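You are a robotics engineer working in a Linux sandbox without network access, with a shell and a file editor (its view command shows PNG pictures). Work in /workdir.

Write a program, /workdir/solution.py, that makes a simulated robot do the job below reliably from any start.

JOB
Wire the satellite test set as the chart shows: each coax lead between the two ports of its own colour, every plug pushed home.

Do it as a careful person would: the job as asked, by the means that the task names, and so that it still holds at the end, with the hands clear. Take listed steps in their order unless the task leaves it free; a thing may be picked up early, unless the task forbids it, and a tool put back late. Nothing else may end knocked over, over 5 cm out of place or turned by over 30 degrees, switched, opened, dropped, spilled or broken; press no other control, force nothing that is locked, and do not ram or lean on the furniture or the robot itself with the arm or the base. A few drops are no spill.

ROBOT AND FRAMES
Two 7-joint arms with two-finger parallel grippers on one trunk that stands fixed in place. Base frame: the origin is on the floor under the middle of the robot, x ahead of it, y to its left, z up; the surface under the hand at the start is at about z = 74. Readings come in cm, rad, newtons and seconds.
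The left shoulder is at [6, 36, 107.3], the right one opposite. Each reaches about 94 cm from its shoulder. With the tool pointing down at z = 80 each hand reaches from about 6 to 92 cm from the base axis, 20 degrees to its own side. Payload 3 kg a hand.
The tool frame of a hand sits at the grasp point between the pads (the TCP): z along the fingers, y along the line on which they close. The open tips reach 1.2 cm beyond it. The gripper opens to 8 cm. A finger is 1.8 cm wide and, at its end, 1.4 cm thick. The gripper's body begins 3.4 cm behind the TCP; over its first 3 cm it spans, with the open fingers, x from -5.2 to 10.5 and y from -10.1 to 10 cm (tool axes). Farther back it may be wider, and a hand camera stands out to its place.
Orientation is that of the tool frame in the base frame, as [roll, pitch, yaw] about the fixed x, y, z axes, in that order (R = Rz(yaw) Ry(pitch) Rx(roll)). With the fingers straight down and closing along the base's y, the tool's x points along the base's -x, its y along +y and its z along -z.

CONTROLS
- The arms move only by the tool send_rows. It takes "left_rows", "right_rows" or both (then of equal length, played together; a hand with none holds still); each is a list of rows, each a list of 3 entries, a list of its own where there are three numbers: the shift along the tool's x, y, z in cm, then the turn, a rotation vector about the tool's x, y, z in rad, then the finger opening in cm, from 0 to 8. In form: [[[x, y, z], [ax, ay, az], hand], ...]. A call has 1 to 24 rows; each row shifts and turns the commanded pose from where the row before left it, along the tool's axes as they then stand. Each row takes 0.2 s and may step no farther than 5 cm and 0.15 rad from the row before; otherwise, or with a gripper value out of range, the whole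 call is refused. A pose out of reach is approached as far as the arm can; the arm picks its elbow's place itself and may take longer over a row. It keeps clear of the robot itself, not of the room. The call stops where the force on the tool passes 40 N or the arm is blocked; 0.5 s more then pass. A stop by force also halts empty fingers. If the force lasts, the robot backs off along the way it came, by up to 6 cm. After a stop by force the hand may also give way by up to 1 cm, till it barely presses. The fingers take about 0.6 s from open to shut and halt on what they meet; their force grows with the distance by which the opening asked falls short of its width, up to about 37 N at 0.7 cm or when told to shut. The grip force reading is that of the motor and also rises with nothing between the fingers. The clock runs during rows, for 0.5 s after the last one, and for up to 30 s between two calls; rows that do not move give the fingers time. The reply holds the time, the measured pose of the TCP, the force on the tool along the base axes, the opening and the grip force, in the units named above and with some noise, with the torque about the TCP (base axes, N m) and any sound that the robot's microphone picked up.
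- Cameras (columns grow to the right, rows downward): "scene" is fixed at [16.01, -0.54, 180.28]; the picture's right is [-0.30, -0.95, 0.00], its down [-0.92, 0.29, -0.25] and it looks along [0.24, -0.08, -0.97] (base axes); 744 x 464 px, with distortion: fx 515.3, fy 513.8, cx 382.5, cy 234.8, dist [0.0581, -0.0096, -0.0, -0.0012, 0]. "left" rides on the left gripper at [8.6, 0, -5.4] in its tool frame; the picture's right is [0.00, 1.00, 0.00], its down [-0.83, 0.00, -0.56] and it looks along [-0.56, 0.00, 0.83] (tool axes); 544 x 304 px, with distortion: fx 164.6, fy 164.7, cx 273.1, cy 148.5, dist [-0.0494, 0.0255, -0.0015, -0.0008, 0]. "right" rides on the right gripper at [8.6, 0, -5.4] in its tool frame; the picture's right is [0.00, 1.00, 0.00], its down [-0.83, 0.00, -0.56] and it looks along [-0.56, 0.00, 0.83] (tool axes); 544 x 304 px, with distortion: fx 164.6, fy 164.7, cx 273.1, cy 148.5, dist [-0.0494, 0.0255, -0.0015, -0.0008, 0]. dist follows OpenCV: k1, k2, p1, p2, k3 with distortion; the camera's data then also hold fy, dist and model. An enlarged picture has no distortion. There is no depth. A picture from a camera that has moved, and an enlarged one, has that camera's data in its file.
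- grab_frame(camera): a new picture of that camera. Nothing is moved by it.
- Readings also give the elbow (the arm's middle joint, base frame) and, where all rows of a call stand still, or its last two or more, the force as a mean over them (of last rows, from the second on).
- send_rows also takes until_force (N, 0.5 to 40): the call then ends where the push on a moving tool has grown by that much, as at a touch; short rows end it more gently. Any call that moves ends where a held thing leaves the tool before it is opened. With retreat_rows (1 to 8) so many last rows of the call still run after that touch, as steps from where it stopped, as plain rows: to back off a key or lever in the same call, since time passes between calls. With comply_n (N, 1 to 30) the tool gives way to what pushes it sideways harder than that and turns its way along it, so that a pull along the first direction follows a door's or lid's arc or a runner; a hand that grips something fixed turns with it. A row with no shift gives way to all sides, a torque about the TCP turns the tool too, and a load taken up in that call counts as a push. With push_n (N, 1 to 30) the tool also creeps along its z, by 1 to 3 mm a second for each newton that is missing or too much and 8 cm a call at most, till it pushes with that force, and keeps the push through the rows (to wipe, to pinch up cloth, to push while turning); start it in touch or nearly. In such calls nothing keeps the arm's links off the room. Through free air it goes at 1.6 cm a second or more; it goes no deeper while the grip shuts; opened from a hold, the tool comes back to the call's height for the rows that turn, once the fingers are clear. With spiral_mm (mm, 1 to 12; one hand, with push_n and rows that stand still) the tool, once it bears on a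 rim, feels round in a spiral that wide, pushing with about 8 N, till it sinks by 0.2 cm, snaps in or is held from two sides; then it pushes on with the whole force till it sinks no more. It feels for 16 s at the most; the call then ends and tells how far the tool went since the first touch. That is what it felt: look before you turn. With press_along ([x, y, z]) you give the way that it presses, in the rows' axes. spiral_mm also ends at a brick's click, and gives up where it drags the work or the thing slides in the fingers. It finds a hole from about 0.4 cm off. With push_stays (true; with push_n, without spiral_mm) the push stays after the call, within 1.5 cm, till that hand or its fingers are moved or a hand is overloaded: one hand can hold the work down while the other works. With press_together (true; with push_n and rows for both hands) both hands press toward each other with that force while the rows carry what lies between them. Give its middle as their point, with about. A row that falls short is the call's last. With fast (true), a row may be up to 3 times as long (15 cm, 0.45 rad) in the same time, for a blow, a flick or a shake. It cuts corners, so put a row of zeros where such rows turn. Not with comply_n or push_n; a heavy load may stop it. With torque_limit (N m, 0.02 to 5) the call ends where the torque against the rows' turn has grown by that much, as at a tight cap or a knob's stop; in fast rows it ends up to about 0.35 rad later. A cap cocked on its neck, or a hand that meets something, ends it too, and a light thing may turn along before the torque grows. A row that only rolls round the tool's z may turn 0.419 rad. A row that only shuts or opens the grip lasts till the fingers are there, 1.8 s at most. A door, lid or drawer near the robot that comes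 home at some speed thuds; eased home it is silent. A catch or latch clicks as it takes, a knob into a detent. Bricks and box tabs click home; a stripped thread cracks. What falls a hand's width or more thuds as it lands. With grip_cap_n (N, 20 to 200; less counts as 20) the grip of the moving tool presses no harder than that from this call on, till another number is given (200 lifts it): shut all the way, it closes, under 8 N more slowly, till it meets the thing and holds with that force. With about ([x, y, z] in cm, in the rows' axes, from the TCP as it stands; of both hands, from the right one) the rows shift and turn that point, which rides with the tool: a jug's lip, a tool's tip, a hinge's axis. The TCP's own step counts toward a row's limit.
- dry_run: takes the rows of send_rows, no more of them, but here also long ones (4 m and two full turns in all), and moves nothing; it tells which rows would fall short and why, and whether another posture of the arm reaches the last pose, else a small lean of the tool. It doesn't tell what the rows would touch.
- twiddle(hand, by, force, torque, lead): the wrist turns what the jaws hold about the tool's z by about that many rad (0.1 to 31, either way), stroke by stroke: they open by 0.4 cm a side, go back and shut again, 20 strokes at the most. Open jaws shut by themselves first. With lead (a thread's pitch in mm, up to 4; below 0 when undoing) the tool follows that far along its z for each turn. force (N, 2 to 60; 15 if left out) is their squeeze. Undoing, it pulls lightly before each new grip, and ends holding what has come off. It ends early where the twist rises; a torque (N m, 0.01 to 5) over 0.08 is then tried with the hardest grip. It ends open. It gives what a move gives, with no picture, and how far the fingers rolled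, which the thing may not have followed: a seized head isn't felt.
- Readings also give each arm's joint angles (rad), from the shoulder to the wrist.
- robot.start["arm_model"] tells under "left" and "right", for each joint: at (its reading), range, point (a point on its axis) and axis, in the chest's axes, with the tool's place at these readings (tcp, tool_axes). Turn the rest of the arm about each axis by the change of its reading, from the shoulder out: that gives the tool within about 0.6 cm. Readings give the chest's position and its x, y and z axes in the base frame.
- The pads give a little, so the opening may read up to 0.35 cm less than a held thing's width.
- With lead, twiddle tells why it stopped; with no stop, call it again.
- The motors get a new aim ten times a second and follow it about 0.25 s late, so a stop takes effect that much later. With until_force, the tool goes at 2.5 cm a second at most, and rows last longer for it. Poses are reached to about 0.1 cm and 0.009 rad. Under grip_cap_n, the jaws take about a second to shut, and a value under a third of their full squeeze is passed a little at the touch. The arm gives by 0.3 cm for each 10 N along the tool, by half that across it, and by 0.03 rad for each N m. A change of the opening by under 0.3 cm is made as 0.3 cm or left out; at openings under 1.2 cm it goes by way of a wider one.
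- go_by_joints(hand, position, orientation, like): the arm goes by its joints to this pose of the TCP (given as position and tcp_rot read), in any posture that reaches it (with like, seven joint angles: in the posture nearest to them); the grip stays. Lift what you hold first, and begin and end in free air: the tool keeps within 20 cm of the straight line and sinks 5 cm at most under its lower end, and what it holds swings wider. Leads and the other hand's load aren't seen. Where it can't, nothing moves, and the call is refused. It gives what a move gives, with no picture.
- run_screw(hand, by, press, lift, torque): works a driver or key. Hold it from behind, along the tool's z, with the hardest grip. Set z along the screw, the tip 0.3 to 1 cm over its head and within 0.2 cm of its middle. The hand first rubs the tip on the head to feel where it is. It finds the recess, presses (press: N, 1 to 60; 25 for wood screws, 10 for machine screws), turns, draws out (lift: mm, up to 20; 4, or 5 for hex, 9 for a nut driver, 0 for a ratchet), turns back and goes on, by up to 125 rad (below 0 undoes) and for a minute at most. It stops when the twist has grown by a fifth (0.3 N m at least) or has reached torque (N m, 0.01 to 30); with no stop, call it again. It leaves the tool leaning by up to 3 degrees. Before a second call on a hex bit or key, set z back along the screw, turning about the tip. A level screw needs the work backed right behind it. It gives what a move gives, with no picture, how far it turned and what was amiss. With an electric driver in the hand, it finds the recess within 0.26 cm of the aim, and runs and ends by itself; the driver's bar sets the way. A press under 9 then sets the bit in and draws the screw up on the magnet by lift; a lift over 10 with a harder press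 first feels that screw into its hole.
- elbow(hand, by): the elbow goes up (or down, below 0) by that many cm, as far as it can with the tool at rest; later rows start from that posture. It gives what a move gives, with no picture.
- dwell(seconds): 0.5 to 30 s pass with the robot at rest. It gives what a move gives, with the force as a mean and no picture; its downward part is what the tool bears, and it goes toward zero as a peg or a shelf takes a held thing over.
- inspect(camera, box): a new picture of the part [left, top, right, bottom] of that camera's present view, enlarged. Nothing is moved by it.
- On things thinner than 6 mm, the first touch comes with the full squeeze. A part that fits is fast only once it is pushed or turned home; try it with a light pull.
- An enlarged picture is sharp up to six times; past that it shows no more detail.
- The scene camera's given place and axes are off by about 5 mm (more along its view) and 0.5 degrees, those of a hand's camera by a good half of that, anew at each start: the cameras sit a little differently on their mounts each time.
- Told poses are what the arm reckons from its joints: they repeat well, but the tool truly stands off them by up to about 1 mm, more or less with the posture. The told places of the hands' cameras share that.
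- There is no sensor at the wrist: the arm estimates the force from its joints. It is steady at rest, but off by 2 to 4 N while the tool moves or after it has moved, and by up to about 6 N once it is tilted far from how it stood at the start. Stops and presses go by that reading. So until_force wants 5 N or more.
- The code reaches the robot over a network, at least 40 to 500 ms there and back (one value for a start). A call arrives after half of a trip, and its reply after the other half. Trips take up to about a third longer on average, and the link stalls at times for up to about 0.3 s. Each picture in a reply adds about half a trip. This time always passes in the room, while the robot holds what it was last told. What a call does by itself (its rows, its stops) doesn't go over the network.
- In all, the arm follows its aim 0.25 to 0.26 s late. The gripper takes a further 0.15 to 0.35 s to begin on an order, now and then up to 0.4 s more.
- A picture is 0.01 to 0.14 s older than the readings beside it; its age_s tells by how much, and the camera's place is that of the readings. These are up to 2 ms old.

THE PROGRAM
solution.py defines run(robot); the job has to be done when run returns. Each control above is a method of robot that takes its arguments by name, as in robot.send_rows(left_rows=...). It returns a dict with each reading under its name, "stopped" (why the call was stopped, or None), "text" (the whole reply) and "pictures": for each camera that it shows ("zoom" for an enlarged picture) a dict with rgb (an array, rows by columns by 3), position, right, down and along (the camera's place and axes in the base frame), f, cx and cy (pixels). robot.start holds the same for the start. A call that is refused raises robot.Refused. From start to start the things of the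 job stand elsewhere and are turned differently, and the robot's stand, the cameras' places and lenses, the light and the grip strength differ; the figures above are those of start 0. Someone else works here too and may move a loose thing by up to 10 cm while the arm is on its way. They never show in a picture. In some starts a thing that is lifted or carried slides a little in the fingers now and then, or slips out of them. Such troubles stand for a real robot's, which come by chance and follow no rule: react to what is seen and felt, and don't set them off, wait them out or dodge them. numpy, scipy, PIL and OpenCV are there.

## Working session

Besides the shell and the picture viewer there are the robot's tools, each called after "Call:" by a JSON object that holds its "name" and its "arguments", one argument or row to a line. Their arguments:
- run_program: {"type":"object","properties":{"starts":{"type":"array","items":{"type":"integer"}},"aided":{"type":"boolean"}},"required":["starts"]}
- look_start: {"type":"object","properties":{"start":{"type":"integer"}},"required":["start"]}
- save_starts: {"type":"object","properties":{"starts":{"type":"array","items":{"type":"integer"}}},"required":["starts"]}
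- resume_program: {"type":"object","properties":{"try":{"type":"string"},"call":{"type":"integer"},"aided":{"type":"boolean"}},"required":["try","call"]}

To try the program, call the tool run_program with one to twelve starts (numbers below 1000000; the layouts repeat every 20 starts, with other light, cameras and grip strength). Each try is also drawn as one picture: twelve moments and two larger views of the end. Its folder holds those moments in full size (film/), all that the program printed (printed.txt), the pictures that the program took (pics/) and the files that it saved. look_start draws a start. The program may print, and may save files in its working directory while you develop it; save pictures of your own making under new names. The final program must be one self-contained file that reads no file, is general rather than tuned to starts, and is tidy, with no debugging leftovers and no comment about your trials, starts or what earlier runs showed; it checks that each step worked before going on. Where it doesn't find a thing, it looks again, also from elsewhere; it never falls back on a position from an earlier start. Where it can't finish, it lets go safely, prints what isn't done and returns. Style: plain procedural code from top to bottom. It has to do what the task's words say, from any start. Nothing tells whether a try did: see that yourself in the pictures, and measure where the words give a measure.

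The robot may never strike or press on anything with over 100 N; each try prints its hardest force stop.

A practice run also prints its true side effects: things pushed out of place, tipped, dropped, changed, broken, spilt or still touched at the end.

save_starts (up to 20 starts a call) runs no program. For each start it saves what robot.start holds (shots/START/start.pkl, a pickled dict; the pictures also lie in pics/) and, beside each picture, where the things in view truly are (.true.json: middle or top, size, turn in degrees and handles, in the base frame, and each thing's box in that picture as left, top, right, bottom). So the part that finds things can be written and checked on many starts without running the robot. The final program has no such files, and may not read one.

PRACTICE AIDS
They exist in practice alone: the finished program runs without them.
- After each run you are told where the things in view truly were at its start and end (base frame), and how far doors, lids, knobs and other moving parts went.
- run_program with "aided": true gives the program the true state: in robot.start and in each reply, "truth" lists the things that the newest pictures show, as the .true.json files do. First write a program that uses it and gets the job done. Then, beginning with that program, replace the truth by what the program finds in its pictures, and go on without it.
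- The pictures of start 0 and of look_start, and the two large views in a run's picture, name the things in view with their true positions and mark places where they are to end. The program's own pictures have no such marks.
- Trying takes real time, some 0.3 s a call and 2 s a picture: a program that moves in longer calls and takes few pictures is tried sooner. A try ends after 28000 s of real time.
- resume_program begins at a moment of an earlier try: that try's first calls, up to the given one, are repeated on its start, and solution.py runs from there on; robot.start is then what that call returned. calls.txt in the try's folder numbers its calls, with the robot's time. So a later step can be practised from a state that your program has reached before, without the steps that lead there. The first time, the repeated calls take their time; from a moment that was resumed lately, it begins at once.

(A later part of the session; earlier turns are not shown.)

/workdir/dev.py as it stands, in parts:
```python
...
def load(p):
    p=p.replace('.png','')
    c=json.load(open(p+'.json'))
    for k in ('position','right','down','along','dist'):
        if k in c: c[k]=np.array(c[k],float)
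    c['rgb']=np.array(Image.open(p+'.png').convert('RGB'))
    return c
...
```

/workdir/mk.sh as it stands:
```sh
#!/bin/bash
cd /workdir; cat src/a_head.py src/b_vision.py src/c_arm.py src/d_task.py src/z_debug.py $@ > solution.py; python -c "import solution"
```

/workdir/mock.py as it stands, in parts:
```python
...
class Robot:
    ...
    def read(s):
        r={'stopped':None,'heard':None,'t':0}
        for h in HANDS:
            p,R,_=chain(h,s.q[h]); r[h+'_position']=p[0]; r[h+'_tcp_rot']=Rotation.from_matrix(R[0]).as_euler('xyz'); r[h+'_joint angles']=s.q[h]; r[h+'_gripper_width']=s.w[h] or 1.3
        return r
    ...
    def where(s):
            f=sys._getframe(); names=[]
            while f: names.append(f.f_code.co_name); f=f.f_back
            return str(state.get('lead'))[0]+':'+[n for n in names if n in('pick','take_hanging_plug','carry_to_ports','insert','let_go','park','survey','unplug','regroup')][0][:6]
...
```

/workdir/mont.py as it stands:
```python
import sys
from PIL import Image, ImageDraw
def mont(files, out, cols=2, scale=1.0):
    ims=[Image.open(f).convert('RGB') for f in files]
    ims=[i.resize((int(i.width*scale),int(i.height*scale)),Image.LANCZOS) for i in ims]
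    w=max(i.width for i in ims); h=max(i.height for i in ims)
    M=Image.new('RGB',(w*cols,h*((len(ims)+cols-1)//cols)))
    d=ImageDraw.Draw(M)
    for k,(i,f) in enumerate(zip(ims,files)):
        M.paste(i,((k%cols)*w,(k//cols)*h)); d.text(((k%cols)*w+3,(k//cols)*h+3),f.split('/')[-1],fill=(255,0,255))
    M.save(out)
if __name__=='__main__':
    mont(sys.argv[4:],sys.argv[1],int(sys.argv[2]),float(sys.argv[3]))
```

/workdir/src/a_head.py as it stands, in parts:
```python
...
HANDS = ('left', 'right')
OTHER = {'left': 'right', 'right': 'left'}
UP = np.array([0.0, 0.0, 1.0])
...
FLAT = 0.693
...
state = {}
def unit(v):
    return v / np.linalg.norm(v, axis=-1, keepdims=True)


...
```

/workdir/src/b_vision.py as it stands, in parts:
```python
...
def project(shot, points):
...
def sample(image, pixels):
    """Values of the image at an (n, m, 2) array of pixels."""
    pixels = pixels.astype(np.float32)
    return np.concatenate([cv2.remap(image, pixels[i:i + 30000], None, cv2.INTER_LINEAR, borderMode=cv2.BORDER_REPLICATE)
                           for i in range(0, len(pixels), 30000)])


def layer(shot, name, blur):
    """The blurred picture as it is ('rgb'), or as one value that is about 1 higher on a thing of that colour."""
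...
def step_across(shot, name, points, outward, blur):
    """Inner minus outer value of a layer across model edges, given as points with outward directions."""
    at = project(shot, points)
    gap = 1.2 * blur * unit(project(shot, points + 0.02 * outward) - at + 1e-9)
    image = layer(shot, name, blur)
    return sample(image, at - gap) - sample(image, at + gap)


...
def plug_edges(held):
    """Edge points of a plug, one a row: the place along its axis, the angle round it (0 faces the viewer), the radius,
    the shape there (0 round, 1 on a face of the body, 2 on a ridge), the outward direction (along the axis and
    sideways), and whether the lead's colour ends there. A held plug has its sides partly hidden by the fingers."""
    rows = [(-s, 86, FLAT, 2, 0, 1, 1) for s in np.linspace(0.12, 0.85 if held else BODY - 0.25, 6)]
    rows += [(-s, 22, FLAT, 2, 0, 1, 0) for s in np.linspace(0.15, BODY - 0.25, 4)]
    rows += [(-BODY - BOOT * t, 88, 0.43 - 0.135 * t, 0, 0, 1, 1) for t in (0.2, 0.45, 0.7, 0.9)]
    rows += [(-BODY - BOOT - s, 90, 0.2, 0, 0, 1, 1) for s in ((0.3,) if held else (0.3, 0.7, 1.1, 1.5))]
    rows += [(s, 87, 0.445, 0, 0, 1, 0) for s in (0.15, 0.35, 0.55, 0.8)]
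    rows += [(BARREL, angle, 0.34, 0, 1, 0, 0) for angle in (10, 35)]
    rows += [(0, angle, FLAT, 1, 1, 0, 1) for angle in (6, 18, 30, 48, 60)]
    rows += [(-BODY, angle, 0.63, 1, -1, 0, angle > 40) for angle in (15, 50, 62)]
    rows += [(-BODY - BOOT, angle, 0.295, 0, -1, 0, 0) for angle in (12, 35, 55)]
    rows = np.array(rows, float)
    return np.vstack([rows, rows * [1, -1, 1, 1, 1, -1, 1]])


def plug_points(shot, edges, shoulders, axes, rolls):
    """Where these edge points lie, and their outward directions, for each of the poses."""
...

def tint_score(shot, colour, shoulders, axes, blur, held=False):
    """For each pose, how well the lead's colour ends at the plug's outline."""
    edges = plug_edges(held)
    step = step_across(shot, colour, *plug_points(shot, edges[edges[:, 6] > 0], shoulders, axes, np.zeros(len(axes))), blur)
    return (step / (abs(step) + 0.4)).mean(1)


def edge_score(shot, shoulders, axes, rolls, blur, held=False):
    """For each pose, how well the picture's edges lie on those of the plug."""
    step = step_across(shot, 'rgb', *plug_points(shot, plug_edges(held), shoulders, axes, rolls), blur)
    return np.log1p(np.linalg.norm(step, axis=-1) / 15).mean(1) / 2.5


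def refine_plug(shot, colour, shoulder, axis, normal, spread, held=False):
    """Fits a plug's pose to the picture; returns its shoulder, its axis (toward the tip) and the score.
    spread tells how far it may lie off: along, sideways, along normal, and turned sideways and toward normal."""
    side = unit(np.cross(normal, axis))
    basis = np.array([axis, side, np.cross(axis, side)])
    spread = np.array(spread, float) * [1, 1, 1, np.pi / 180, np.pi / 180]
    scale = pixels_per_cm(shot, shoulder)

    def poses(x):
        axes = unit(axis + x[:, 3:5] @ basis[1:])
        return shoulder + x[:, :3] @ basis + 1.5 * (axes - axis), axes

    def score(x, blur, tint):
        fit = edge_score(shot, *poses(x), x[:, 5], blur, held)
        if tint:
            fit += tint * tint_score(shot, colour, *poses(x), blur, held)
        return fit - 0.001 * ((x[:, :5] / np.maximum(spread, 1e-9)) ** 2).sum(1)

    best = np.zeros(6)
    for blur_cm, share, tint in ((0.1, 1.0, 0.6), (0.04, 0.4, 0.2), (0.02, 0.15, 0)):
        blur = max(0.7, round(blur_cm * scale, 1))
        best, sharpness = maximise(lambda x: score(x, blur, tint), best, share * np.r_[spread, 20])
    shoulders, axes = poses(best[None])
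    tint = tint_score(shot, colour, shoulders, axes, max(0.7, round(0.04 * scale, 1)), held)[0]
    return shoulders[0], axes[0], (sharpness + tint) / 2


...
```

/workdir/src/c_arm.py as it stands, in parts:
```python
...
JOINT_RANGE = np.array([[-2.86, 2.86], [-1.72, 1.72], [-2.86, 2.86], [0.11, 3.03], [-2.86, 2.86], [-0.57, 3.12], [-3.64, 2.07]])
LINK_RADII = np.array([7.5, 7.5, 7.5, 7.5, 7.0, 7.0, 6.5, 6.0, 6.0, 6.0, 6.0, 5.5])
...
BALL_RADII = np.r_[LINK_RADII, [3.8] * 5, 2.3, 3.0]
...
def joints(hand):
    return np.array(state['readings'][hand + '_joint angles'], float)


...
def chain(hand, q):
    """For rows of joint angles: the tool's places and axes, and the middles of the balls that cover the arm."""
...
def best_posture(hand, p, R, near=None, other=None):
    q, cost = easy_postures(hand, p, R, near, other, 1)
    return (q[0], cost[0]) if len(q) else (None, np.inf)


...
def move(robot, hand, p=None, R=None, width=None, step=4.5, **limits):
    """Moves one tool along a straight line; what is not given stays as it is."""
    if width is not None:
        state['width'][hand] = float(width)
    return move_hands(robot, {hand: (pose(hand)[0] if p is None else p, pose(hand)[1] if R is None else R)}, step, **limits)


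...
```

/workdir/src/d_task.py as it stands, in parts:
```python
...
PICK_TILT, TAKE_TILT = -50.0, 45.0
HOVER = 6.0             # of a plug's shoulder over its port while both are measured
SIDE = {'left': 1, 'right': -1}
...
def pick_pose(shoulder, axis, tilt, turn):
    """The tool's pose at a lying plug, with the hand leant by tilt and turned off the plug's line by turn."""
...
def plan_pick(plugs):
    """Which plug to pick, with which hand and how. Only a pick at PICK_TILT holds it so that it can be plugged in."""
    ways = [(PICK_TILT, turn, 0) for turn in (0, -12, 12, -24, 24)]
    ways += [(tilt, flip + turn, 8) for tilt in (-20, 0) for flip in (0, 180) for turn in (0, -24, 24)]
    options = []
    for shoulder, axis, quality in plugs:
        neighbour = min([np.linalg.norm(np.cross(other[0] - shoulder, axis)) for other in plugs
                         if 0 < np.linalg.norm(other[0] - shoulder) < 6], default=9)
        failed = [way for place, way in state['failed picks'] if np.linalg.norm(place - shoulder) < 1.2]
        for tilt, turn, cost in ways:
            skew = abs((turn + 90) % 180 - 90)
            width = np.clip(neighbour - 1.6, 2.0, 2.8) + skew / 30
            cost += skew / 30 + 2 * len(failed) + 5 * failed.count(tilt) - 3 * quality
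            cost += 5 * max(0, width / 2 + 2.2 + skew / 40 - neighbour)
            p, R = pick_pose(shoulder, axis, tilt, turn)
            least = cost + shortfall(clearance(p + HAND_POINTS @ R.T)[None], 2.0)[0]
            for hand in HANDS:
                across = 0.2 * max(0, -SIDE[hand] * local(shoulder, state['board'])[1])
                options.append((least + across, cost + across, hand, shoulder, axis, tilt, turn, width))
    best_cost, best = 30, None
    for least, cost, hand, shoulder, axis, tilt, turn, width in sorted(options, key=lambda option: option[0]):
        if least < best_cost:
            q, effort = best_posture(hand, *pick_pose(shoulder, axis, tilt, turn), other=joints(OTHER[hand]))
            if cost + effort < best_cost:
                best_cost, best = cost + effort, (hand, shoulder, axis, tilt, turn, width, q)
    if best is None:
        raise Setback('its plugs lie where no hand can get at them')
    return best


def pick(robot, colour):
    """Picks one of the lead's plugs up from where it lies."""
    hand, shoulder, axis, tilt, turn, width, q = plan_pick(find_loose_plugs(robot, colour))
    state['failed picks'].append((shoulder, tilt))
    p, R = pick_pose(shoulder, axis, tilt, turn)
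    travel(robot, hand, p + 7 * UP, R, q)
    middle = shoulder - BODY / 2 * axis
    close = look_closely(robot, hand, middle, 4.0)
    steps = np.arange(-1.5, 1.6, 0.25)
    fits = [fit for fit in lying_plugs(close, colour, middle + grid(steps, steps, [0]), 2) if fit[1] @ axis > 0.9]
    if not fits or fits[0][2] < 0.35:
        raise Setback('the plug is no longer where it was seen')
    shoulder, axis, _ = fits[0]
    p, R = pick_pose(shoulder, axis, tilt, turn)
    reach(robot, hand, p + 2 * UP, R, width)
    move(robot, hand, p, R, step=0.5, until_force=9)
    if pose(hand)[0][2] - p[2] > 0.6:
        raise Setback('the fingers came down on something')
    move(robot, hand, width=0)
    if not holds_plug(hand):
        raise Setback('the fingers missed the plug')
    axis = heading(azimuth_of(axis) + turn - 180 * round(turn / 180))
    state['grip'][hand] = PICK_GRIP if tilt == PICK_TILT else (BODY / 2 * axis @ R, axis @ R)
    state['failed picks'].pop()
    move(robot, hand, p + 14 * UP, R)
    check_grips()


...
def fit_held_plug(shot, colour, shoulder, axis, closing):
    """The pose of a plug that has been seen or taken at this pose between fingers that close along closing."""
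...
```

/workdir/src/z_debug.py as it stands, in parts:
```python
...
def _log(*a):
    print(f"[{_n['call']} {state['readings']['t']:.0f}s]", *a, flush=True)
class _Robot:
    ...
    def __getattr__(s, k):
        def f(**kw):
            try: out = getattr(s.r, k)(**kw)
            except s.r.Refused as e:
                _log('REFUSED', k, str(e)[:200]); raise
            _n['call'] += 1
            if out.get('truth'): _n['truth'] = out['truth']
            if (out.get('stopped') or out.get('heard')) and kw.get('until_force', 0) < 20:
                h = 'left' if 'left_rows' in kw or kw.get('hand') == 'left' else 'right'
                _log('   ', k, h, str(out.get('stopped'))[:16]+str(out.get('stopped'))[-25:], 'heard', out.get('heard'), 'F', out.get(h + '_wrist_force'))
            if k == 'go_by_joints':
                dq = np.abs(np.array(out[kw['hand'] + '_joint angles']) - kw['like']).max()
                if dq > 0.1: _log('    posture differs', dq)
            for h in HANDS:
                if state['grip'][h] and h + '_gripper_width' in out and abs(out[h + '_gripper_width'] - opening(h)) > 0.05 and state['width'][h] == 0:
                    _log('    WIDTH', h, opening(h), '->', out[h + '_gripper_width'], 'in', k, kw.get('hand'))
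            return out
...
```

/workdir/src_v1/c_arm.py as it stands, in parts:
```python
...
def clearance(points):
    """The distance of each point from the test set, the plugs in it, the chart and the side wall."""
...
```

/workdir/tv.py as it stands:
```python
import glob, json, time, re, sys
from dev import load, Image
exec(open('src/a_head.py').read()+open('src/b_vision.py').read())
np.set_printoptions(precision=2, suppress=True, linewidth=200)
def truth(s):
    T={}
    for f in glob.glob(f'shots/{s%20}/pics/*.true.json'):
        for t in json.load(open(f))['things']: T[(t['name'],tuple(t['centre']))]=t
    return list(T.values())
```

```bash
cd /workdir && export OMP_NUM_THREADS=1 OPENBLAS_NUM_THREADS=1 && cat > t16.py <<'E'
exec(open('tv.py').read())
import pickle
D=pickle.load(open('fits.pkl','rb')); S={}
E=plug_edges(False); E=E[E[:,6]>0]
sg=np.sign(E[:,1])
groups=[(E[:,3]==2)&(sg==1),(E[:,3]==2)&(sg==-1),E[:,4]==1,(E[:,3]==0)&(sg==1),(E[:,3]==0)&(sg==-1)]
rows=[]
for s,f,col,raised,p,a,q,err,ppc in D:
    if f not in S: S={f:load(f)}
    shot=S[f]; blur=max(0.7,round(0.06*ppc,1))
    st=step_across(shot,col,*plug_points(shot,E,p[None],a[None],np.zeros(1)),blur)[0]; st=st/(abs(st)+0.4)
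    g=np.array([st[m].mean() for m in groups])
    # colour evenness
    side=unit(np.cross(a,p-shot['position']))
    pts=np.array([p-t*a+u*side for t in (0.3,0.9,1.5,2.1) for u in (-0.35,0,0.35)]+[p-t*a for t in (2.8,3.2)])
    v=sample(layer(shot,col,blur),project(shot,pts[None]))[0]
    rows.append((col,raised,'zoom' in f,err<1.5,err>5,q,g.min(),g[:2].min(),g[2],g[3:].min(),np.median(v),ppc,s,f,p))
pickle.dump(rows,open('rows.pkl','wb'))
for col in ('red','black','yellow','green','white'):
  for zoom in (False,True):
    R=[r for r in rows if r[0]==col and r[2]==zoom]
    t=np.array([r[5:12] for r in R if r[3] and r[5]>0.4]); f=np.array([r[5:12] for r in R if r[4]])
    if len(t): print(col,zoom,len(t),len(f),'true p5',np.percentile(t,5,0),'p50',np.percentile(t,50,0),'| false p95',np.percentile(f,95,0)[:6],'max',f.max(0)[:6])
E
python t16.py
```

```text
red False 34 108 true p5 [0.45 0.43 0.64 0.59 0.43 1.75 3.83] p50 [0.51 0.52 0.67 0.64 0.52 1.86 4.08] | false p95 [0.48 0.11 0.62 0.67 0.17 1.95] max [0.51 0.43 0.63 0.71 0.57 2.07]
red True 35 315 true p5 [0.41 0.05 0.54 0.05 0.62 2.15 8.45] p50 [0.57 0.65 0.69 0.66 0.7  2.36 9.01] | false p95 [0.37 0.04 0.19 0.6  0.25 1.08] max [0.43 0.27 0.58 0.67 0.67 2.3 ]
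black False 28 114 true p5 [ 0.5   0.32  0.59  0.53  0.32 -6.77  3.51] p50 [ 0.55  0.47  0.65  0.59  0.47 -6.26  3.66] | false p95 [ 0.5   0.23  0.65  0.69  0.57 -5.26] max [ 0.54  0.48  0.72  0.72  0.74 -4.67]
black True 37 320 true p5 [ 0.41  0.03  0.45  0.06  0.37 -6.21  7.92] p50 [ 0.58  0.61  0.63  0.63  0.65 -5.69  8.1 ] | false p95 [ 0.39  0.26  0.42  0.61  0.45 -5.35] max [ 0.44  0.33  0.58  0.7   0.57 -4.92]
yellow False 29 108 true p5 [0.42 0.16 0.59 0.52 0.16 1.5  3.51] p50 [0.48 0.39 0.64 0.6  0.39 1.82 3.81] | false p95 [0.51 0.18 0.61 0.75 0.41 1.8 ] max [0.58 0.62 0.69 0.78 0.63 1.9 ]
yellow True 67 275 true p5 [0.42 0.04 0.49 0.14 0.24 2.04 7.96] p50 [0.57 0.57 0.69 0.64 0.63 2.86 8.7 ] | false p95 [0.4  0.05 0.21 0.75 0.37 0.77] max [0.43 0.21 0.56 0.78 0.55 1.95]
green False 33 108 true p5 [0.5  0.54 0.65 0.56 0.54 0.97 4.21] p50 [0.54 0.59 0.7  0.63 0.59 1.63 4.53] | false p95 [0.47 0.19 0.6  0.68 0.21 1.89] max [0.5  0.28 0.65 0.7  0.32 2.  ]
green True 29 323 true p5 [0.52 0.35 0.54 0.62 0.49 1.58 9.27] p50 [0.6  0.67 0.75 0.68 0.75 2.07 9.75] | false p95 [0.42 0.18 0.26 0.62 0.31 0.2 ] max [0.47 0.29 0.45 0.8  0.73 1.95]
white False 30 114 true p5 [ 0.47  0.19  0.62  0.19  0.49 17.16  3.94] p50 [ 0.57  0.57  0.67  0.6   0.6  17.65  4.23] | false p95 [ 0.56  0.46  0.66  0.81  0.53 17.98] max [ 0.67  0.69  0.74  0.83  0.77 18.2 ]
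white True 52 302 true p5 [ 0.47  0.01  0.34  0.62  0.03 17.31  8.75] p50 [ 0.66  0.67  0.73  0.69  0.74 17.8   9.79] | false p95 [ 0.47  0.26  0.43  0.83  0.75 18.03] max [ 0.58  0.36  0.77  0.87  0.83 18.63]
```

```bash
cd /workdir && export OMP_NUM_THREADS=1 OPENBLAS_NUM_THREADS=1 && python - <<'E'
b=open('src/b_vision.py').read()
b=b.replace("""sideways), and whether the lead's colour ends there. A held plug has its sides partly hidden by the fingers.\"\"\"""","""sideways), and the part of the coloured outline that it belongs to (0 for none). A held plug has its sides partly
    hidden by the fingers.\"\"\"""")
b=b.replace("0.43 - 0.135 * t, 0, 0, 1, 1)","0.43 - 0.135 * t, 0, 0, 1, 2)").replace("90, 0.2, 0, 0, 1, 1)","90, 0.2, 0, 0, 1, 2)").replace("(0, angle, FLAT, 1, 1, 0, 1)","(0, angle, FLAT, 1, 1, 0, 3)")
b=b.replace("rows * [1, -1, 1, 1, 1, -1, 1]])","rows * [1, -1, 1, 1, 1, -1, -1]])")
i=b.index('def tint_score'); j=b.index('def edge_score')
b=b[:i]+'''def tint_score(shot, colour, shoulders, axes, blur, held=False, strict=False):
    """For each pose, how well the lead's colour ends at the plug's outline; if strict, at its weakest part."""
    edges = plug_edges(held)
    edges = edges[edges[:, 6] != 0]
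    step = step_across(shot, colour, *plug_points(shot, edges, shoulders, axes, np.zeros(len(axes))), blur)
    step /= abs(step) + 0.4
    parts = np.where(edges[:, 6] == -3, 3, edges[:, 6]) * strict
    return np.min([step[:, parts == part].mean(1) for part in set(parts)], 0)


'''+b[j:]
b=b.replace("""    tint = tint_score(shot, colour, shoulders, axes, max(0.7, round(0.04 * scale, 1)), held)[0]
    return shoulders[0], axes[0], (sharpness + tint) / 2
""","""    whole, weakest = [tint_score(shot, colour, shoulders, axes, max(0.7, round(0.05 * scale, 1)), held, strict)[0]
                      for strict in (False, True)]
    return shoulders[0], axes[0], (sharpness + whole + 2 * weakest) / 4
""")
open('src/b_vision.py','w').write(b)
d=open('src/d_task.py').read()
d=d.replace("""            q, effort = best_posture(hand, *pick_pose(shoulder, axis, tilt, turn), other=joints(OTHER[hand]))
""","""            p, R = pick_pose(shoulder, axis, tilt, turn)
            q, effort = best_posture(hand, p, R, other=joints(OTHER[hand]))
            effort += best_posture(hand, p + PICK_HOVER * UP, R, q)[1]
""").replace("p + 7 * UP, R, q","p + PICK_HOVER * UP, R, q").replace("""    state['failed picks'].pop()
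    move(robot, hand, p + 14 * UP, R)""","""    state['failed picks'].pop()
    move(robot, hand, p + PICK_HOVER * UP, R)""").replace("HOVER = 6.0 ","PICK_HOVER = 7.0        # of the hand over a lying plug while it looks at it\nHOVER = 6.0 ")
open('src/d_task.py','w').write(d)
z=open('src/z_debug.py').read()
z=z.replace("            if k == 'go_by_joints':","""            if 'left_joint angles' in out and state['board'][0] < 100:
                B = {h: chain(h, np.array(out[h + '_joint angles']))[2][0] for h in HANDS}
                gap = (np.linalg.norm(B['left'][:, None] - B['right'], axis=-1) - BALL_RADII[:, None] - BALL_RADII).min()
                for h in HANDS:
                    if h + '_rows' in kw or kw.get('hand') == h:
                        c = np.minimum(clearance(B[h][:12]), B[h][:12, 2] - 74) - LINK_RADII; q = np.array(out[h + '_joint angles'])
                        room = np.minimum(q - JOINT_RANGE[:, 0], JOINT_RANGE[:, 1] - q).min()
                        if c.min() < 1.5 or gap < 1 or room < 0.1: _log('    TIGHT', k, h, f'link {c.argmin()} {c.min():.1f} gap {gap:.1f} room {room:.2f}', q)
            if k == 'go_by_joints':""").replace("if dq > 0.1:","if dq > 0.25:")
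open('src/z_debug.py','w').write(z)
E
./mk.sh; cat > t17.py <<'E'
import glob,pickle
exec(open('tv.py').read())
exec(open('src/c_arm.py').read()+open('src/d_task.py').read())
for f in sorted(glob.glob('runs/01[56]*/d_*grip.pkl')):
    d=pickle.load(open(f,'rb')); p,R=d['poses'][d['hand']]
    r=fit_held_plug(d['shot'],d['colour'],p+R@d['grip'][0],R@d['grip'][1],R[:,1]); print(f,d['colour'],round(r[2],2))
E
python t17.py;  python mock.py 17 10 8
```

```text
runs/015_start0/d_026_grip.pkl red 0.68
runs/015_start0/d_035_grip.pkl red 0.16
runs/015_start0/d_063_grip.pkl black 0.58
runs/015_start0/d_069_grip.pkl black 0.63
runs/015_start0/d_078_grip.pkl black 0.64
runs/016_start2/d_026_grip.pkl red 0.65
runs/016_start2/d_035_grip.pkl red 0.22
runs/016_start2/d_063_grip.pkl black 0.64
runs/016_start2/d_072_grip.pkl black 0.7
17 [46.5 -0.2 -0.2] 10 legs 52 ref 7 dist 61 17 s big=-2.9(b:take_h) arms=3.3(w:carry_) hand=0.8(w:let_go) link=-0.3(y:park) joint=0.9(g:take_h) jump=-10.5(w:let_go) span=5.5(g:carry_) ['green pick left -50.0 -24']
10 [46.7 -0.5  0. ] 10 legs 50 ref 5 dist 60 16 s big=-2.7(b:take_h) arms=-0.0(y:park) hand=0.9(r:insert) link=0.3(g:pick) joint=1.4(w:let_go) jump=-8.7(y:carry_) span=5.5(g:carry_) ['green pick left -50.0 -24']
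8 [52.5  5.6  0.9] 10 legs 46 ref 3 dist 56 13 s big=-2.8(r:take_h) arms=3.1(w:carry_) hand=1.1(b:let_go) link=3.8(r:pick) joint=3.0(w:carry_) jump=-9.5(w:let_go) span=5.5(g:carry_) ['green pick left -50.0 -24']
```

```bash
cd /workdir && sed -i 's/for strict in (False, True)\]/for strict in (False, not held)]/' src/b_vision.py && ./mk.sh
```

```text
(no output)
```

Call:
{"name": "run_program", "arguments": {
  "starts": [22],
  "aided": true
}}

```text
start 22: the program ran to its end; ended at 613 s after 275 calls; force stops 0; side effects: sat white lead b is still touched; picture: runs/017_start22/film.png
truly, at the start (base frame, cm): black coax lead middle [57.7, 46.7, 74.5]; black coax plug middle [57.8, 35.5, 74.7], turned 10.0 degrees; black coax plug middle [62.4, 36.6, 74.7], turned 14.0 degrees; green coax lead middle [34.9, 49.2, 74.3]; green coax plug middle [34.2, 38.1, 74.7], turned 8.0 degrees; green coax plug middle [38.9, 38.8, 74.7], turned 9.0 degrees; red coax lead middle [53.2, 45.6, 74.3]; red coax plug middle [45.9, 37.1, 74.7], turned -28.0 degrees; red coax plug middle [50.1, 34.8, 74.7], turned -28.0 degrees; yellow coax lead middle [57.1, -30.2, 74.3]; yellow coax plug middle [52.2, -20.1, 74.7], turned 13.0 degrees; yellow coax plug middle [56.9, -19.0, 74.7], turned 13.0 degrees; white coax lead middle [44.0, -27.1, 74.3]; white coax plug middle [42.5, -16.1, 74.7], turned -5.0 degrees; white coax plug middle [47.3, -16.5, 74.7], turned -5.0 degrees; wiring chart middle [74.7, 6.8, 87.3], turned -96.0 degrees
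truly, at the end (base frame, cm): black coax lead middle [52.7, 13.2, 81.1]; black coax plug middle [54.7, 4.3, 79.1], turned -102.0 degrees; black coax plug middle [55.4, 21.3, 81.5], turned -141.0 degrees; green coax lead middle [50.2, 8.1, 86.1]; green coax plug middle [54.7, -2.9, 79.1], turned -11.0 degrees; green coax plug middle [51.8, 21.3, 81.5], turned 128.0 degrees; red coax lead middle [46.9, 12.1, 82.1]; red coax plug middle [54.7, 7.9, 79.1], turned -28.0 degrees; red coax plug middle [48.2, 21.3, 81.5], turned 137.0 degrees; yellow coax lead middle [47.0, 9.7, 84.4]; yellow coax plug middle [44.6, 21.3, 81.5], turned -120.0 degrees; yellow coax plug middle [54.7, 0.7, 79.1], turned 82.0 degrees; white coax lead middle [47.1, -19.3, 117.8]; white coax plug middle [48.0, -20.6, 98.5], turned -151.0 degrees; white coax plug middle [44.3, -22.0, 128.3], turned 68.0 degrees; wiring chart middle [74.7, 6.8, 87.3], turned -96.0 degrees
een
[207 433s] hang white [ 47.14 -18.63  95.21] off [ 0.57  1.13 -1.79] tilt 35.7 az -155 q 0.3 err [-0.2   2.27 -2.28] true tilt 3 yaw -151.0
[209 441s] hang white [ 35.51 -28.88 102.55] off [-11.06  -9.12   5.55] tilt 21.7 az 50 q 0.3 err [-12.78  -8.62   5.2 ] true tilt 3 yaw -151.0
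[209 441s] SETBACK white the hanging plug was not seen
[218 461s] hang white [ 47.23 -18.94  95.16] off [ 0.66  0.83 -1.84] tilt 35.6 az -158 q 0.3 err [-0.11  1.94 -2.34] true tilt 3 yaw -151.0
[220 470s] hang white [ 35.5  -29.07 102.52] off [-11.07  -9.31   5.52] tilt 21.8 az 51 q 0.31 err [-12.78  -8.83   5.17] true tilt 3 yaw -151.0
[220 470s] SETBACK white the hanging plug was not seen
[229 491s] hang white [ 47.15 -18.55  95.25] off [ 0.58  1.21 -1.75] tilt 36.1 az -149 q 0.28 err [-0.23  2.43 -2.25] true tilt 3 yaw -151.0
[231 500s] hang white [ 35.67 -28.64 102.58] off [-10.9   -8.88   5.58] tilt 23.2 az 49 q 0.31 err [-12.65  -8.4    5.21] true tilt 3 yaw -151.0
[231 500s] SETBACK white the hanging plug was not seen
[240 520s] hang white [ 47.24 -18.81  95.14] off [ 0.67  0.95 -1.86] tilt 35.5 az -159 q 0.27 err [-0.09  2.05 -2.35] true tilt 3 yaw -151.0
[242 528s] hang white [ 35.53 -28.35 102.48] off [-11.04  -8.59   5.48] tilt 22.3 az 53 q 0.31 err [-12.75  -8.13   5.12] true tilt 3 yaw -151.0
[242 528s] SETBACK white the hanging plug was not seen
[251 548s] hang white [ 47.2  -18.77  95.16] off [ 0.63  0.99 -1.84] tilt 36.0 az -160 q 0.28 err [-0.12  2.07 -2.34] true tilt 3 yaw -151.0
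[253 556s] hang white [ 35.56 -27.97 102.31] off [-11.01  -8.2    5.31] tilt 23.2 az 54 q 0.34 err [-12.72  -7.76   4.94] true tilt 3 yaw -151.0
[253 556s] SETBACK white the hanging plug was not seen
[262 576s] hang white [ 47.32 -19.04  95.11] off [ 0.75  0.72 -1.89] tilt 35.5 az -159 q 0.27 err [-0.    1.81 -2.38] true tilt 3 yaw -151.0
[264 584s] hang white [ 35.72 -28.16 102.39] off [-10.85  -8.39   5.39] tilt 23.8 az 52 q 0.3 err [-12.59  -7.95   5.02] true tilt 3 yaw -151.0
[264 584s] SETBACK white the hanging plug was not seen
[273 604s] hang white [ 48.27 -21.7   94.35] off [ 1.7  -1.94 -2.65] tilt 25.8 az -118 q 0.25 err [ 0.52 -0.63 -3.04] true tilt 3 yaw -151.0
[275 613s] hang white [ 35.48 -28.65 102.45] off [-11.1   -8.88   5.45] tilt 22.4 az 49 q 0.28 err [-12.83  -8.4    5.09] true tilt 3 yaw -151.0
[275 613s] SETBACK white the hanging plug was not seen
The white lead is not wired: the hanging plug was not seen.
[275 613s] home 8 real 1261 Fri Dec 25 12:30:15 2026
```

```bash
cd /workdir && cut -c1-200 runs/017_start22/printed.txt | head -75; python mont.py v/a.png 2 1 $(ls runs/017_start22/o_*hang.png | tail -16 | head -2) $(ls runs/017_start22/o_*port.png | tail -2)
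```

```text
[0 0s] offset {'left': array([-0.42, -0.02,  0.51]), 'right': array([-0.13,  0.3 , -0.05])}
[4 3s] board [46.79 10.24 -0.43] chart [65.44  7.34 -4.63]
[9 9s] found red [(array([49.35, 33.96, 74.69]), -119, np.float64(0.62)), (array([45.2 , 36.3 , 74.69]), -118, np.float64(0.57))]
[9 9s] plan pick ('left', array([49.35, 33.96, 74.69]), array([-0.49, -0.87,  0.  ]), -50.0, 0, np.float64(2.8))
[15 24s] picked red [('left', 1.31)]
[21 41s] hang red [47.12 35.76 97.23] off [ 0.11 -4.47  0.23] tilt 3.2 az -91 q 0.4 err [-0.98  0.13 -0.14] true tilt 5 yaw -26.0
[23 49s] hang red [48.14 39.9  96.84] off [ 1.12 -0.33 -0.16] tilt 1.7 az 132 q 0.55 err [ 0.26  0.28 -0.13] true tilt 2 yaw -21.0
[25 53s] hang red [47.95 39.65 96.9 ] off [-0.19 -0.26  0.06] tilt 2.2 az 104 q 0.63 err [ 0.06  0.   -0.07] true tilt 2 yaw -21.0
[29 61s] grip left angle 41.9 side 0.6 behind 2.00 beside 0.74 y -0.00 w 1.31 roll -1 q 0.66 tilt 3.0 az -63 err [-0.06  0.1   0.04] true tilt 3 yaw 127.0
[30 61s] grip right angle 44.3 side 1.0 behind 1.99 beside 0.90 y -0.08 w 1.31 roll 1 q 0.63 tilt 1.2 az 93 err [-0.04 -0.02  0.01] true tilt 1 yaw -27.0
[32 65s] port [54.76  8.02 77.82] off [ 0.18 -0.01  0.12] q 0.54
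[33 65s] grip right angle 43.6 side 0.9 behind 1.98 beside 0.89 y -0.06 w 1.31 roll 2 q 0.64 tilt 0.7 az 45 err [-0.04  0.02 -0.  ] true tilt 0 yaw -27.0
[35 70s] push right HOME lean 220.0 shoulder-aim [ 0.05 -0.02 -0.01] ahead/aside of found [0.14 0.04] F [-1.9, 0.9, -0.6]
[41 80s] port [48.22 21.24 80.21] off [ 0.07 -0.23  0.01] q 0.65
[42 80s] grip left angle 41.9 side 0.4 behind 2.01 beside 0.81 y 0.04 w 1.31 roll 0 q 0.61 tilt 0.3 az 178 err [-0.07  0.1  -0.04] true tilt 1 yaw 137.0
[44 84s] push left HOME lean 115.0 shoulder-aim [-0.03 -0.06  0.04] ahead/aside of found [0.13 0.05] F [-1.4, 0.3, 3.5]
[60 109s] found black [(array([63.21, 35.6 , 74.69]), -81, np.float64(0.44))]
[60 109s] plan pick ('left', array([63.21, 35.6 , 74.69]), array([ 0.16, -0.99,  0.  ]), -50.0, 0, np.float64(2.8))
[66 125s] picked black [('left', 1.31)]
[72 143s] hang black [49.14 39.88 96.55] off [ 2.13 -0.35 -0.45] tilt 2.6 az 19 q 0.62 err [ 0.09  0.06 -0.02] true tilt 3 yaw -91.0
[74 147s] hang black [49.17 39.82 96.54] off [ 0.02 -0.06 -0.01] tilt 3.3 az 28 q 0.67 err [ 0.11 -0.01 -0.03] true tilt 3 yaw -91.0
[78 156s] grip left angle 37.8 side 1.0 behind 2.08 beside 0.69 y 0.12 w 1.31 roll 0 q 0.67 tilt 7.1 az -66 err [-0.11  0.05 -0.03] true tilt 5 yaw -142.0
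[79 156s] grip right angle 43.8 side 1.1 behind 2.05 beside 0.65 y -0.03 w 1.38 roll 16 q 0.72 tilt 1.2 az 75 err [-0.04 -0.1  -0.03] true tilt 2 yaw -102.0
[81 160s] port [54.88  4.48 77.72] off [0.33 0.05 0.02] q 0.53
[82 160s] grip right angle 41.5 side 1.2 behind 2.10 beside 0.61 y -0.07 w 1.38 roll 16 q 0.74 tilt 2.4 az 46 err [-0.07 -0.04  0.03] true tilt 1 yaw -102.0
[84 166s] push right HOME lean 220.0 shoulder-aim [-0.1  -0.07  0.05] ahead/aside of found [0.28 0.01] F [-1.9, -0.2, -0.5]
[90 174s] port [55.47 21.13 80.14] off [ 0.12 -0.29 -0.06] q 0.68
[91 174s] grip left angle 40.9 side 0.7 behind 2.07 beside 0.73 y 0.00 w 1.31 roll 0 q 0.77 tilt 3.2 az 109 err [-0.09  0.13  0.02] true tilt 2 yaw -142.0
[93 180s] push left HOME lean 105.0 shoulder-aim [-0.06  0.11  0.09] ahead/aside of found [0.27 0.05] F [-3.7, 2.6, 1.8]
[100 187s] found yellow [(array([ 51.96, -18.79,  74.69]), 103, np.float64(0.65)), (array([ 56.64, -17.7 ,  74.69]), 103, np.float64(0.65))]
[100 187s] plan pick ('right', array([ 56.64, -17.7 ,  74.69]), array([-0.23,  0.97,  0.  ]), -50.0, 0, np.float64(2.8))
[106 204s] picked yellow [('right', 1.31)]
[112 220s] hang yellow [ 48.36 -19.94  97.33] off [ 1.79 -0.17  0.33] tilt 3.7 az -81 q 0.69 err [-0.05  0.04 -0.04] true tilt 3 yaw -133.0
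[114 225s] hang yellow [ 48.36 -19.92  97.33] off [0.   0.02 0.01] tilt 3.2 az -83 q 0.67 err [-0.05  0.05 -0.03] true tilt 3 yaw -133.0
[118 233s] grip left angle 42.6 side 0.8 behind 2.12 beside 0.93 y -0.00 w 1.34 roll 13 q 0.61 tilt 2.5 az -44 err [-0.05  0.08 -0.04] true tilt 3 yaw -119.0
[119 233s] grip right angle 41.4 side -0.0 behind 1.96 beside 0.89 y -0.03 w 1.31 roll 1 q 0.62 tilt 3.5 az 57 err [-0.   -0.    0.01] true tilt 4 yaw 77.0
[121 237s] port [54.71  0.84 77.82] off [0.18 0.01 0.12] q 0.61
[122 237s] grip right angle 41.0 side 0.1 behind 1.93 beside 0.87 y 0.00 w 1.31 roll 2 q 0.56 tilt 0.6 az 53 err [-0.01  0.01 -0.02] true tilt 1 yaw 82.0
[124 243s] push right HOME lean 240.0 shoulder-aim [ 0.08  0.   -0.04] ahead/aside of found [0.17 0.09] F [-0.2, -0.1, -0.8]
[130 253s] port [44.62 21.26 80.23] off [ 0.07 -0.24  0.03] q 0.65
[131 253s] grip left angle 42.8 side 0.3 behind 2.04 beside 0.90 y 0.02 w 1.34 roll 12 q 0.52 tilt 0.5 az 174 err [-0.12  0.08 -0.03] true tilt 1 yaw -119.0
[133 258s] push left HOME lean 115.0 shoulder-aim [ 0.02 -0.07  0.01] ahead/aside of found [0.12 0.04] F [-1.1, 0.8, 1.5]
[140 265s] found green [(array([34.21, 37.17, 74.69]), -81, np.float64(0.69)), (array([38.93, 37.84, 74.69]), -82, np.float64(0.67))]
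[140 265s] plan pick ('left', array([38.93, 37.84, 74.69]), array([ 0.14, -0.99,  0.  ]), -50.0, 0, np.float64(2.8))
[146 283s] picked green [('left', 1.31)]
[152 300s] hang green [52.07 41.19 97.1 ] off [5.05 0.95 0.1 ] tilt 4.9 az 28 q 0.32 err [ 0.18 -0.76 -0.07] true tilt 7 yaw -13.0
[154 309s] hang green [48.17 40.04 96.65] off [ 1.16 -0.2  -0.35] tilt 2.3 az 117 q 0.61 err [ 0.2   0.39 -0.11] true tilt 2 yaw -18.0
[156 315s] hang green [47.98 39.68 96.7 ] off [-0.19 -0.35  0.04] tilt 2.4 az 115 q 0.68 err [ 0.    0.04 -0.07] true tilt 2 yaw -18.0
[158 321s] hang green [48.02 39.92 96.7 ] off [0.04 0.23 0.  ] tilt 2.6 az 108 q 0.69 err [0.04 0.07 0.03] true tilt 2 yaw -18.0
[162 330s] grip left angle 41.8 side 0.0 behind 2.05 beside 0.79 y 0.03 w 1.31 roll 0 q 0.66 tilt 3.4 az -70 err [-0.05  0.08 -0.05] true tilt 4 yaw 128.0
[163 330s] grip right angle 44.1 side -1.0 behind 2.09 beside 0.90 y 0.01 w 1.34 roll -13 q 0.67 tilt 1.2 az 1 err [-0.08 -0.   -0.06] true tilt 2 yaw -27.0
[165 333s] port [54.77 -2.72 77.73] off [0.27 0.05 0.03] q 0.64
[166 333s] grip right angle 44.4 side -1.1 behind 2.08 beside 0.84 y 0.02 w 1.34 roll -12 q 0.67 tilt 0.2 az -88 err [-0.03 -0.06 -0.06] true tilt 1 yaw -12.0
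[168 339s] push right HOME lean 250.0 shoulder-aim [-0.02 -0.06  0.04] ahead/aside of found [0.25 0.04] F [-2.3, 0.6, -2.3]
[174 348s] port [51.82 21.16 80.21] off [ 0.07 -0.29  0.01] q 0.65
[175 348s] grip left angle 41.2 side 0.2 behind 2.00 beside 0.82 y 0.07 w 1.31 roll 0 q 0.65 tilt 0.8 az -67 err [-0.08  0.12  0.05] true tilt 1 yaw 128.0
[177 353s] push left HOME lean 105.0 shoulder-aim [-0.04  0.04  0.08] ahead/aside of found [0.22 0.06] F [-0.7, 0.4, -0.3]
[184 361s] found white [(array([ 42.6 , -14.65,  74.69]), 85, np.float64(0.64)), (array([ 47.37, -15.06,  74.69]), 85, np.float64(0.62))]
[184 361s] plan pick ('right', array([ 47.37, -15.06,  74.69]), array([0.08, 1.  , 0.  ]), -50.0, 0, np.float64(2.8))
[190 381s] picked white [('right', 1.31)]
[196 403s] hang white [ 47.1  -18.53  95.2 ] off [ 0.53  1.23 -1.8 ] tilt 35.6 az -158 q 0.28 err [-0.23  2.34 -2.3 ] true tilt 3 yaw -151.0
[198 413s] hang white [ 35.51 -28.88 102.52] off [-11.06  -9.12   5.52] tilt 20.9 az 46 q 0.3 err [-12.8   -8.6    5.17] true tilt 3 yaw -151.0
[198 413s] SETBACK white the hanging plug was not seen
[207 433s] hang white [ 47.14 -18.63  95.21] off [ 0.57  1.13 -1.79] tilt 35.7 az -155 q 0.3 err [-0.2   2.27 -2.28] true tilt 3 yaw -151.0
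[209 441s] hang white [ 35.51 -28.88 102.55] off [-11.06  -9.12   5.55] tilt 21.7 az 50 q 0.3 err [-12.78  -8.62   5.2 ] true tilt 3 yaw -151.0
[209 441s] SETBACK white the hanging plug was not seen
[218 461s] hang white [ 47.23 -18.94  95.16] off [ 0.66  0.83 -1.84] tilt 35.6 az -158 q 0.3 err [-0.11  1.94 -2.34] true tilt 3 yaw -151.0
[220 470s] hang white [ 35.5  -29.07 102.52] off [-11.07  -9.31   5.52] tilt 21.8 az 51 q 0.31 err [-12.78  -8.83   5.17] true tilt 3 yaw -151.0
[220 470s] SETBACK white the hanging plug was not seen
[229 491s] hang white [ 47.15 -18.55  95.25] off [ 0.58  1.21 -1.75] tilt 36.1 az -149 q 0.28 err [-0.23  2.43 -2.25] true tilt 3 yaw -151.0
[231 500s] hang white [ 35.67 -28.64 102.58] off [-10.9   -8.88   5.58] tilt 23.2 az 49 q 0.31 err [-12.65  -8.4    5.21] true tilt 3 yaw -151.0
[231 500s] SETBACK white the hanging plug was not seen
[240 520s] hang white [ 47.24 -18.81  95.14] off [ 0.67  0.95 -1.86] tilt 35.5 az -159 q 0.27 err [-0.09  2.05 -2.35] true tilt 3 yaw -151.0
[242 528s] hang white [ 35.53 -28.35 102.48] off [-11.04  -8.59   5.48] tilt 22.3 az 53 q 0.31 err [-12.75  -8.13   5.12] true tilt 3 yaw -151.0
[242 528s] SETBACK white the hanging plug was not seen
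```

View /workdir/v/a.png

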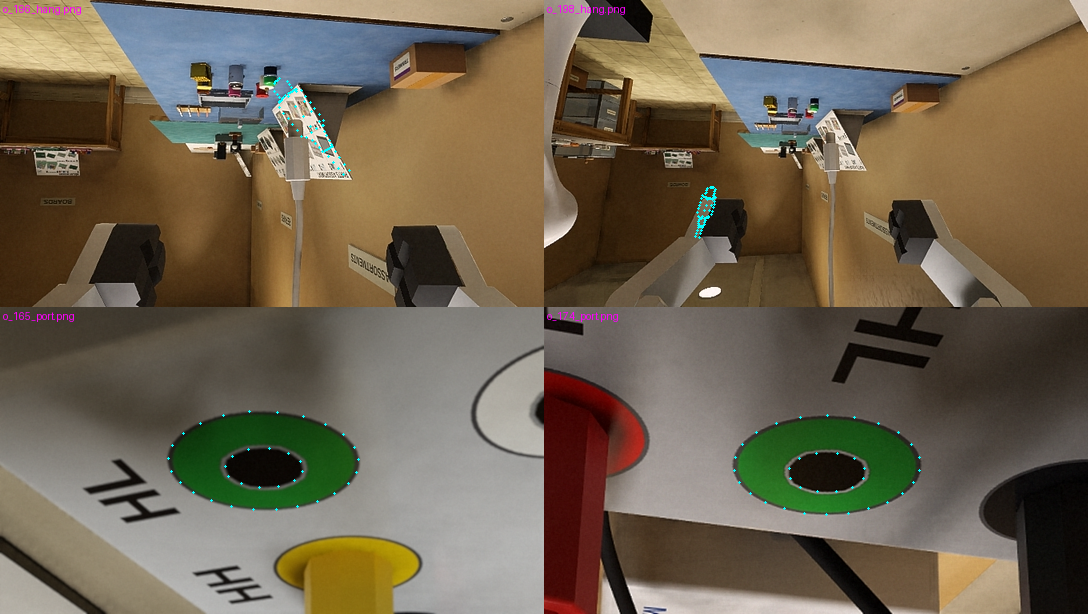

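View /workdir/runs/017_start22/film.png

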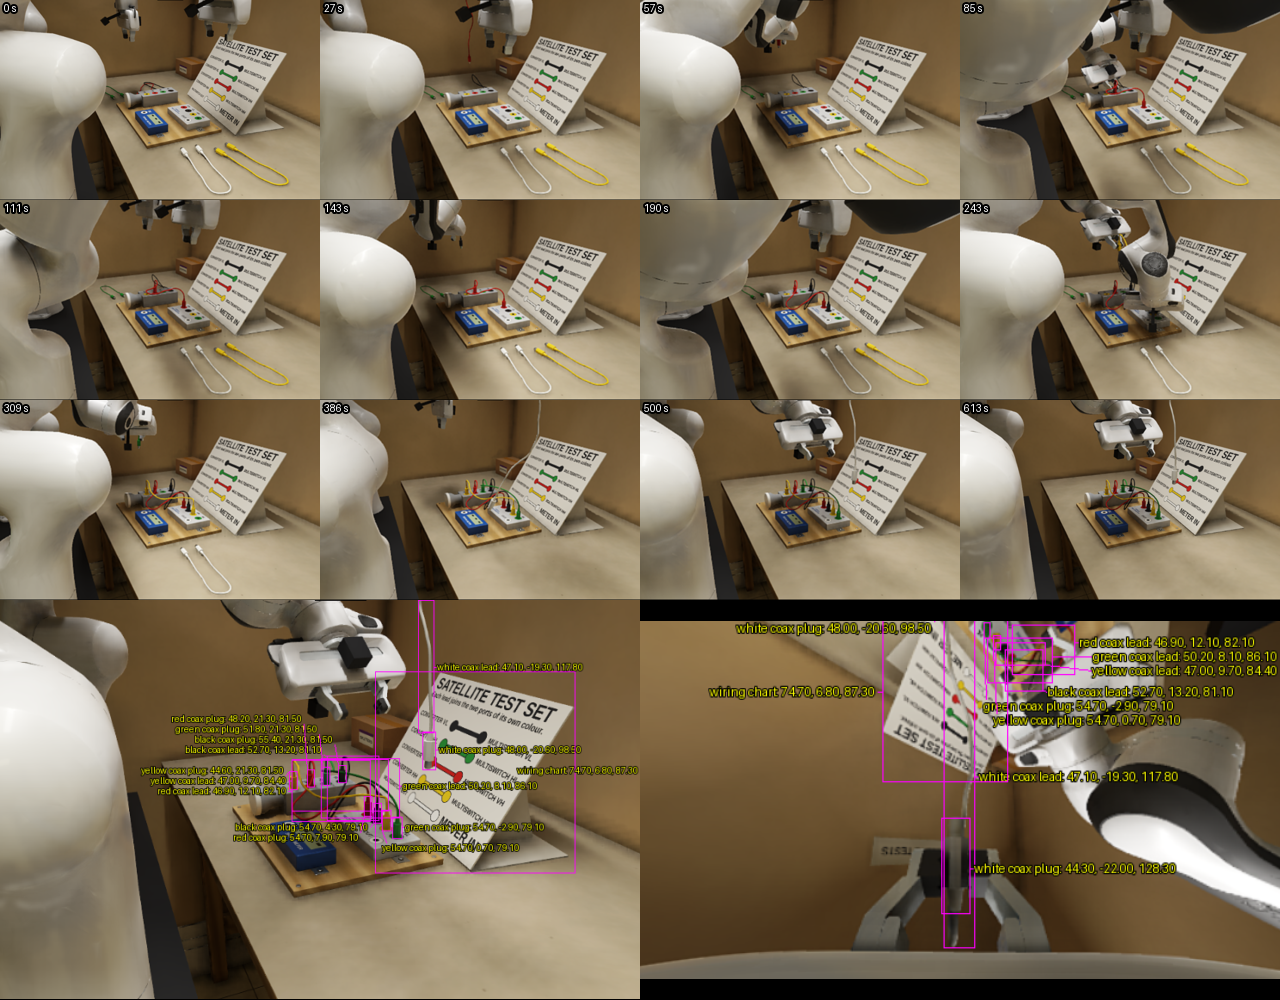

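```bash
cd /workdir && sed -n 45,62p runs/017_start22/calls.txt | tr '\n' ';'; ls runs/017_start22/pics/*.png | sed -n 14,32p | xargs -n1 basename | tr '\n' ' '; python mont.py v/a.png 3 0.75 runs/017_start22/o_021_hang.png runs/017_start22/o_152_hang.png runs/017_start22/o_074_hang.png $(ls runs/017_start22/pics/*.png | sed -n 19,27p)
```

```text
45 85.8 s send_rows;46 87.2 s send_rows;47 88.8 s send_rows;48 93.3 s go_by_joints;49 94.0 s grab_frame;50 95.8 s grab_frame;51 97.7 s inspect;52 99.5 s inspect;53 101.4 s inspect;54 103.3 s inspect;55 105.0 s inspect;56 107.9 s go_by_joints;57 109.4 s go_by_joints;58 109.6 s grab_frame;59 111.3 s grab_frame;60 113.8 s inspect;61 118.6 s go_by_joints;62 118.8 s inspect;038_zoom.png 041_zoom.png 042_zoom.png 052_zoom.png 053_zoom.png 062_left.png 063_right.png 064_zoom.png 065_zoom.png 067_zoom.png 068_zoom.png 069_zoom.png 073_left.png 074_right.png 076_zoom.png 079_zoom.png 092_zoom.png 094_zoom.png 099_zoom.png 
```

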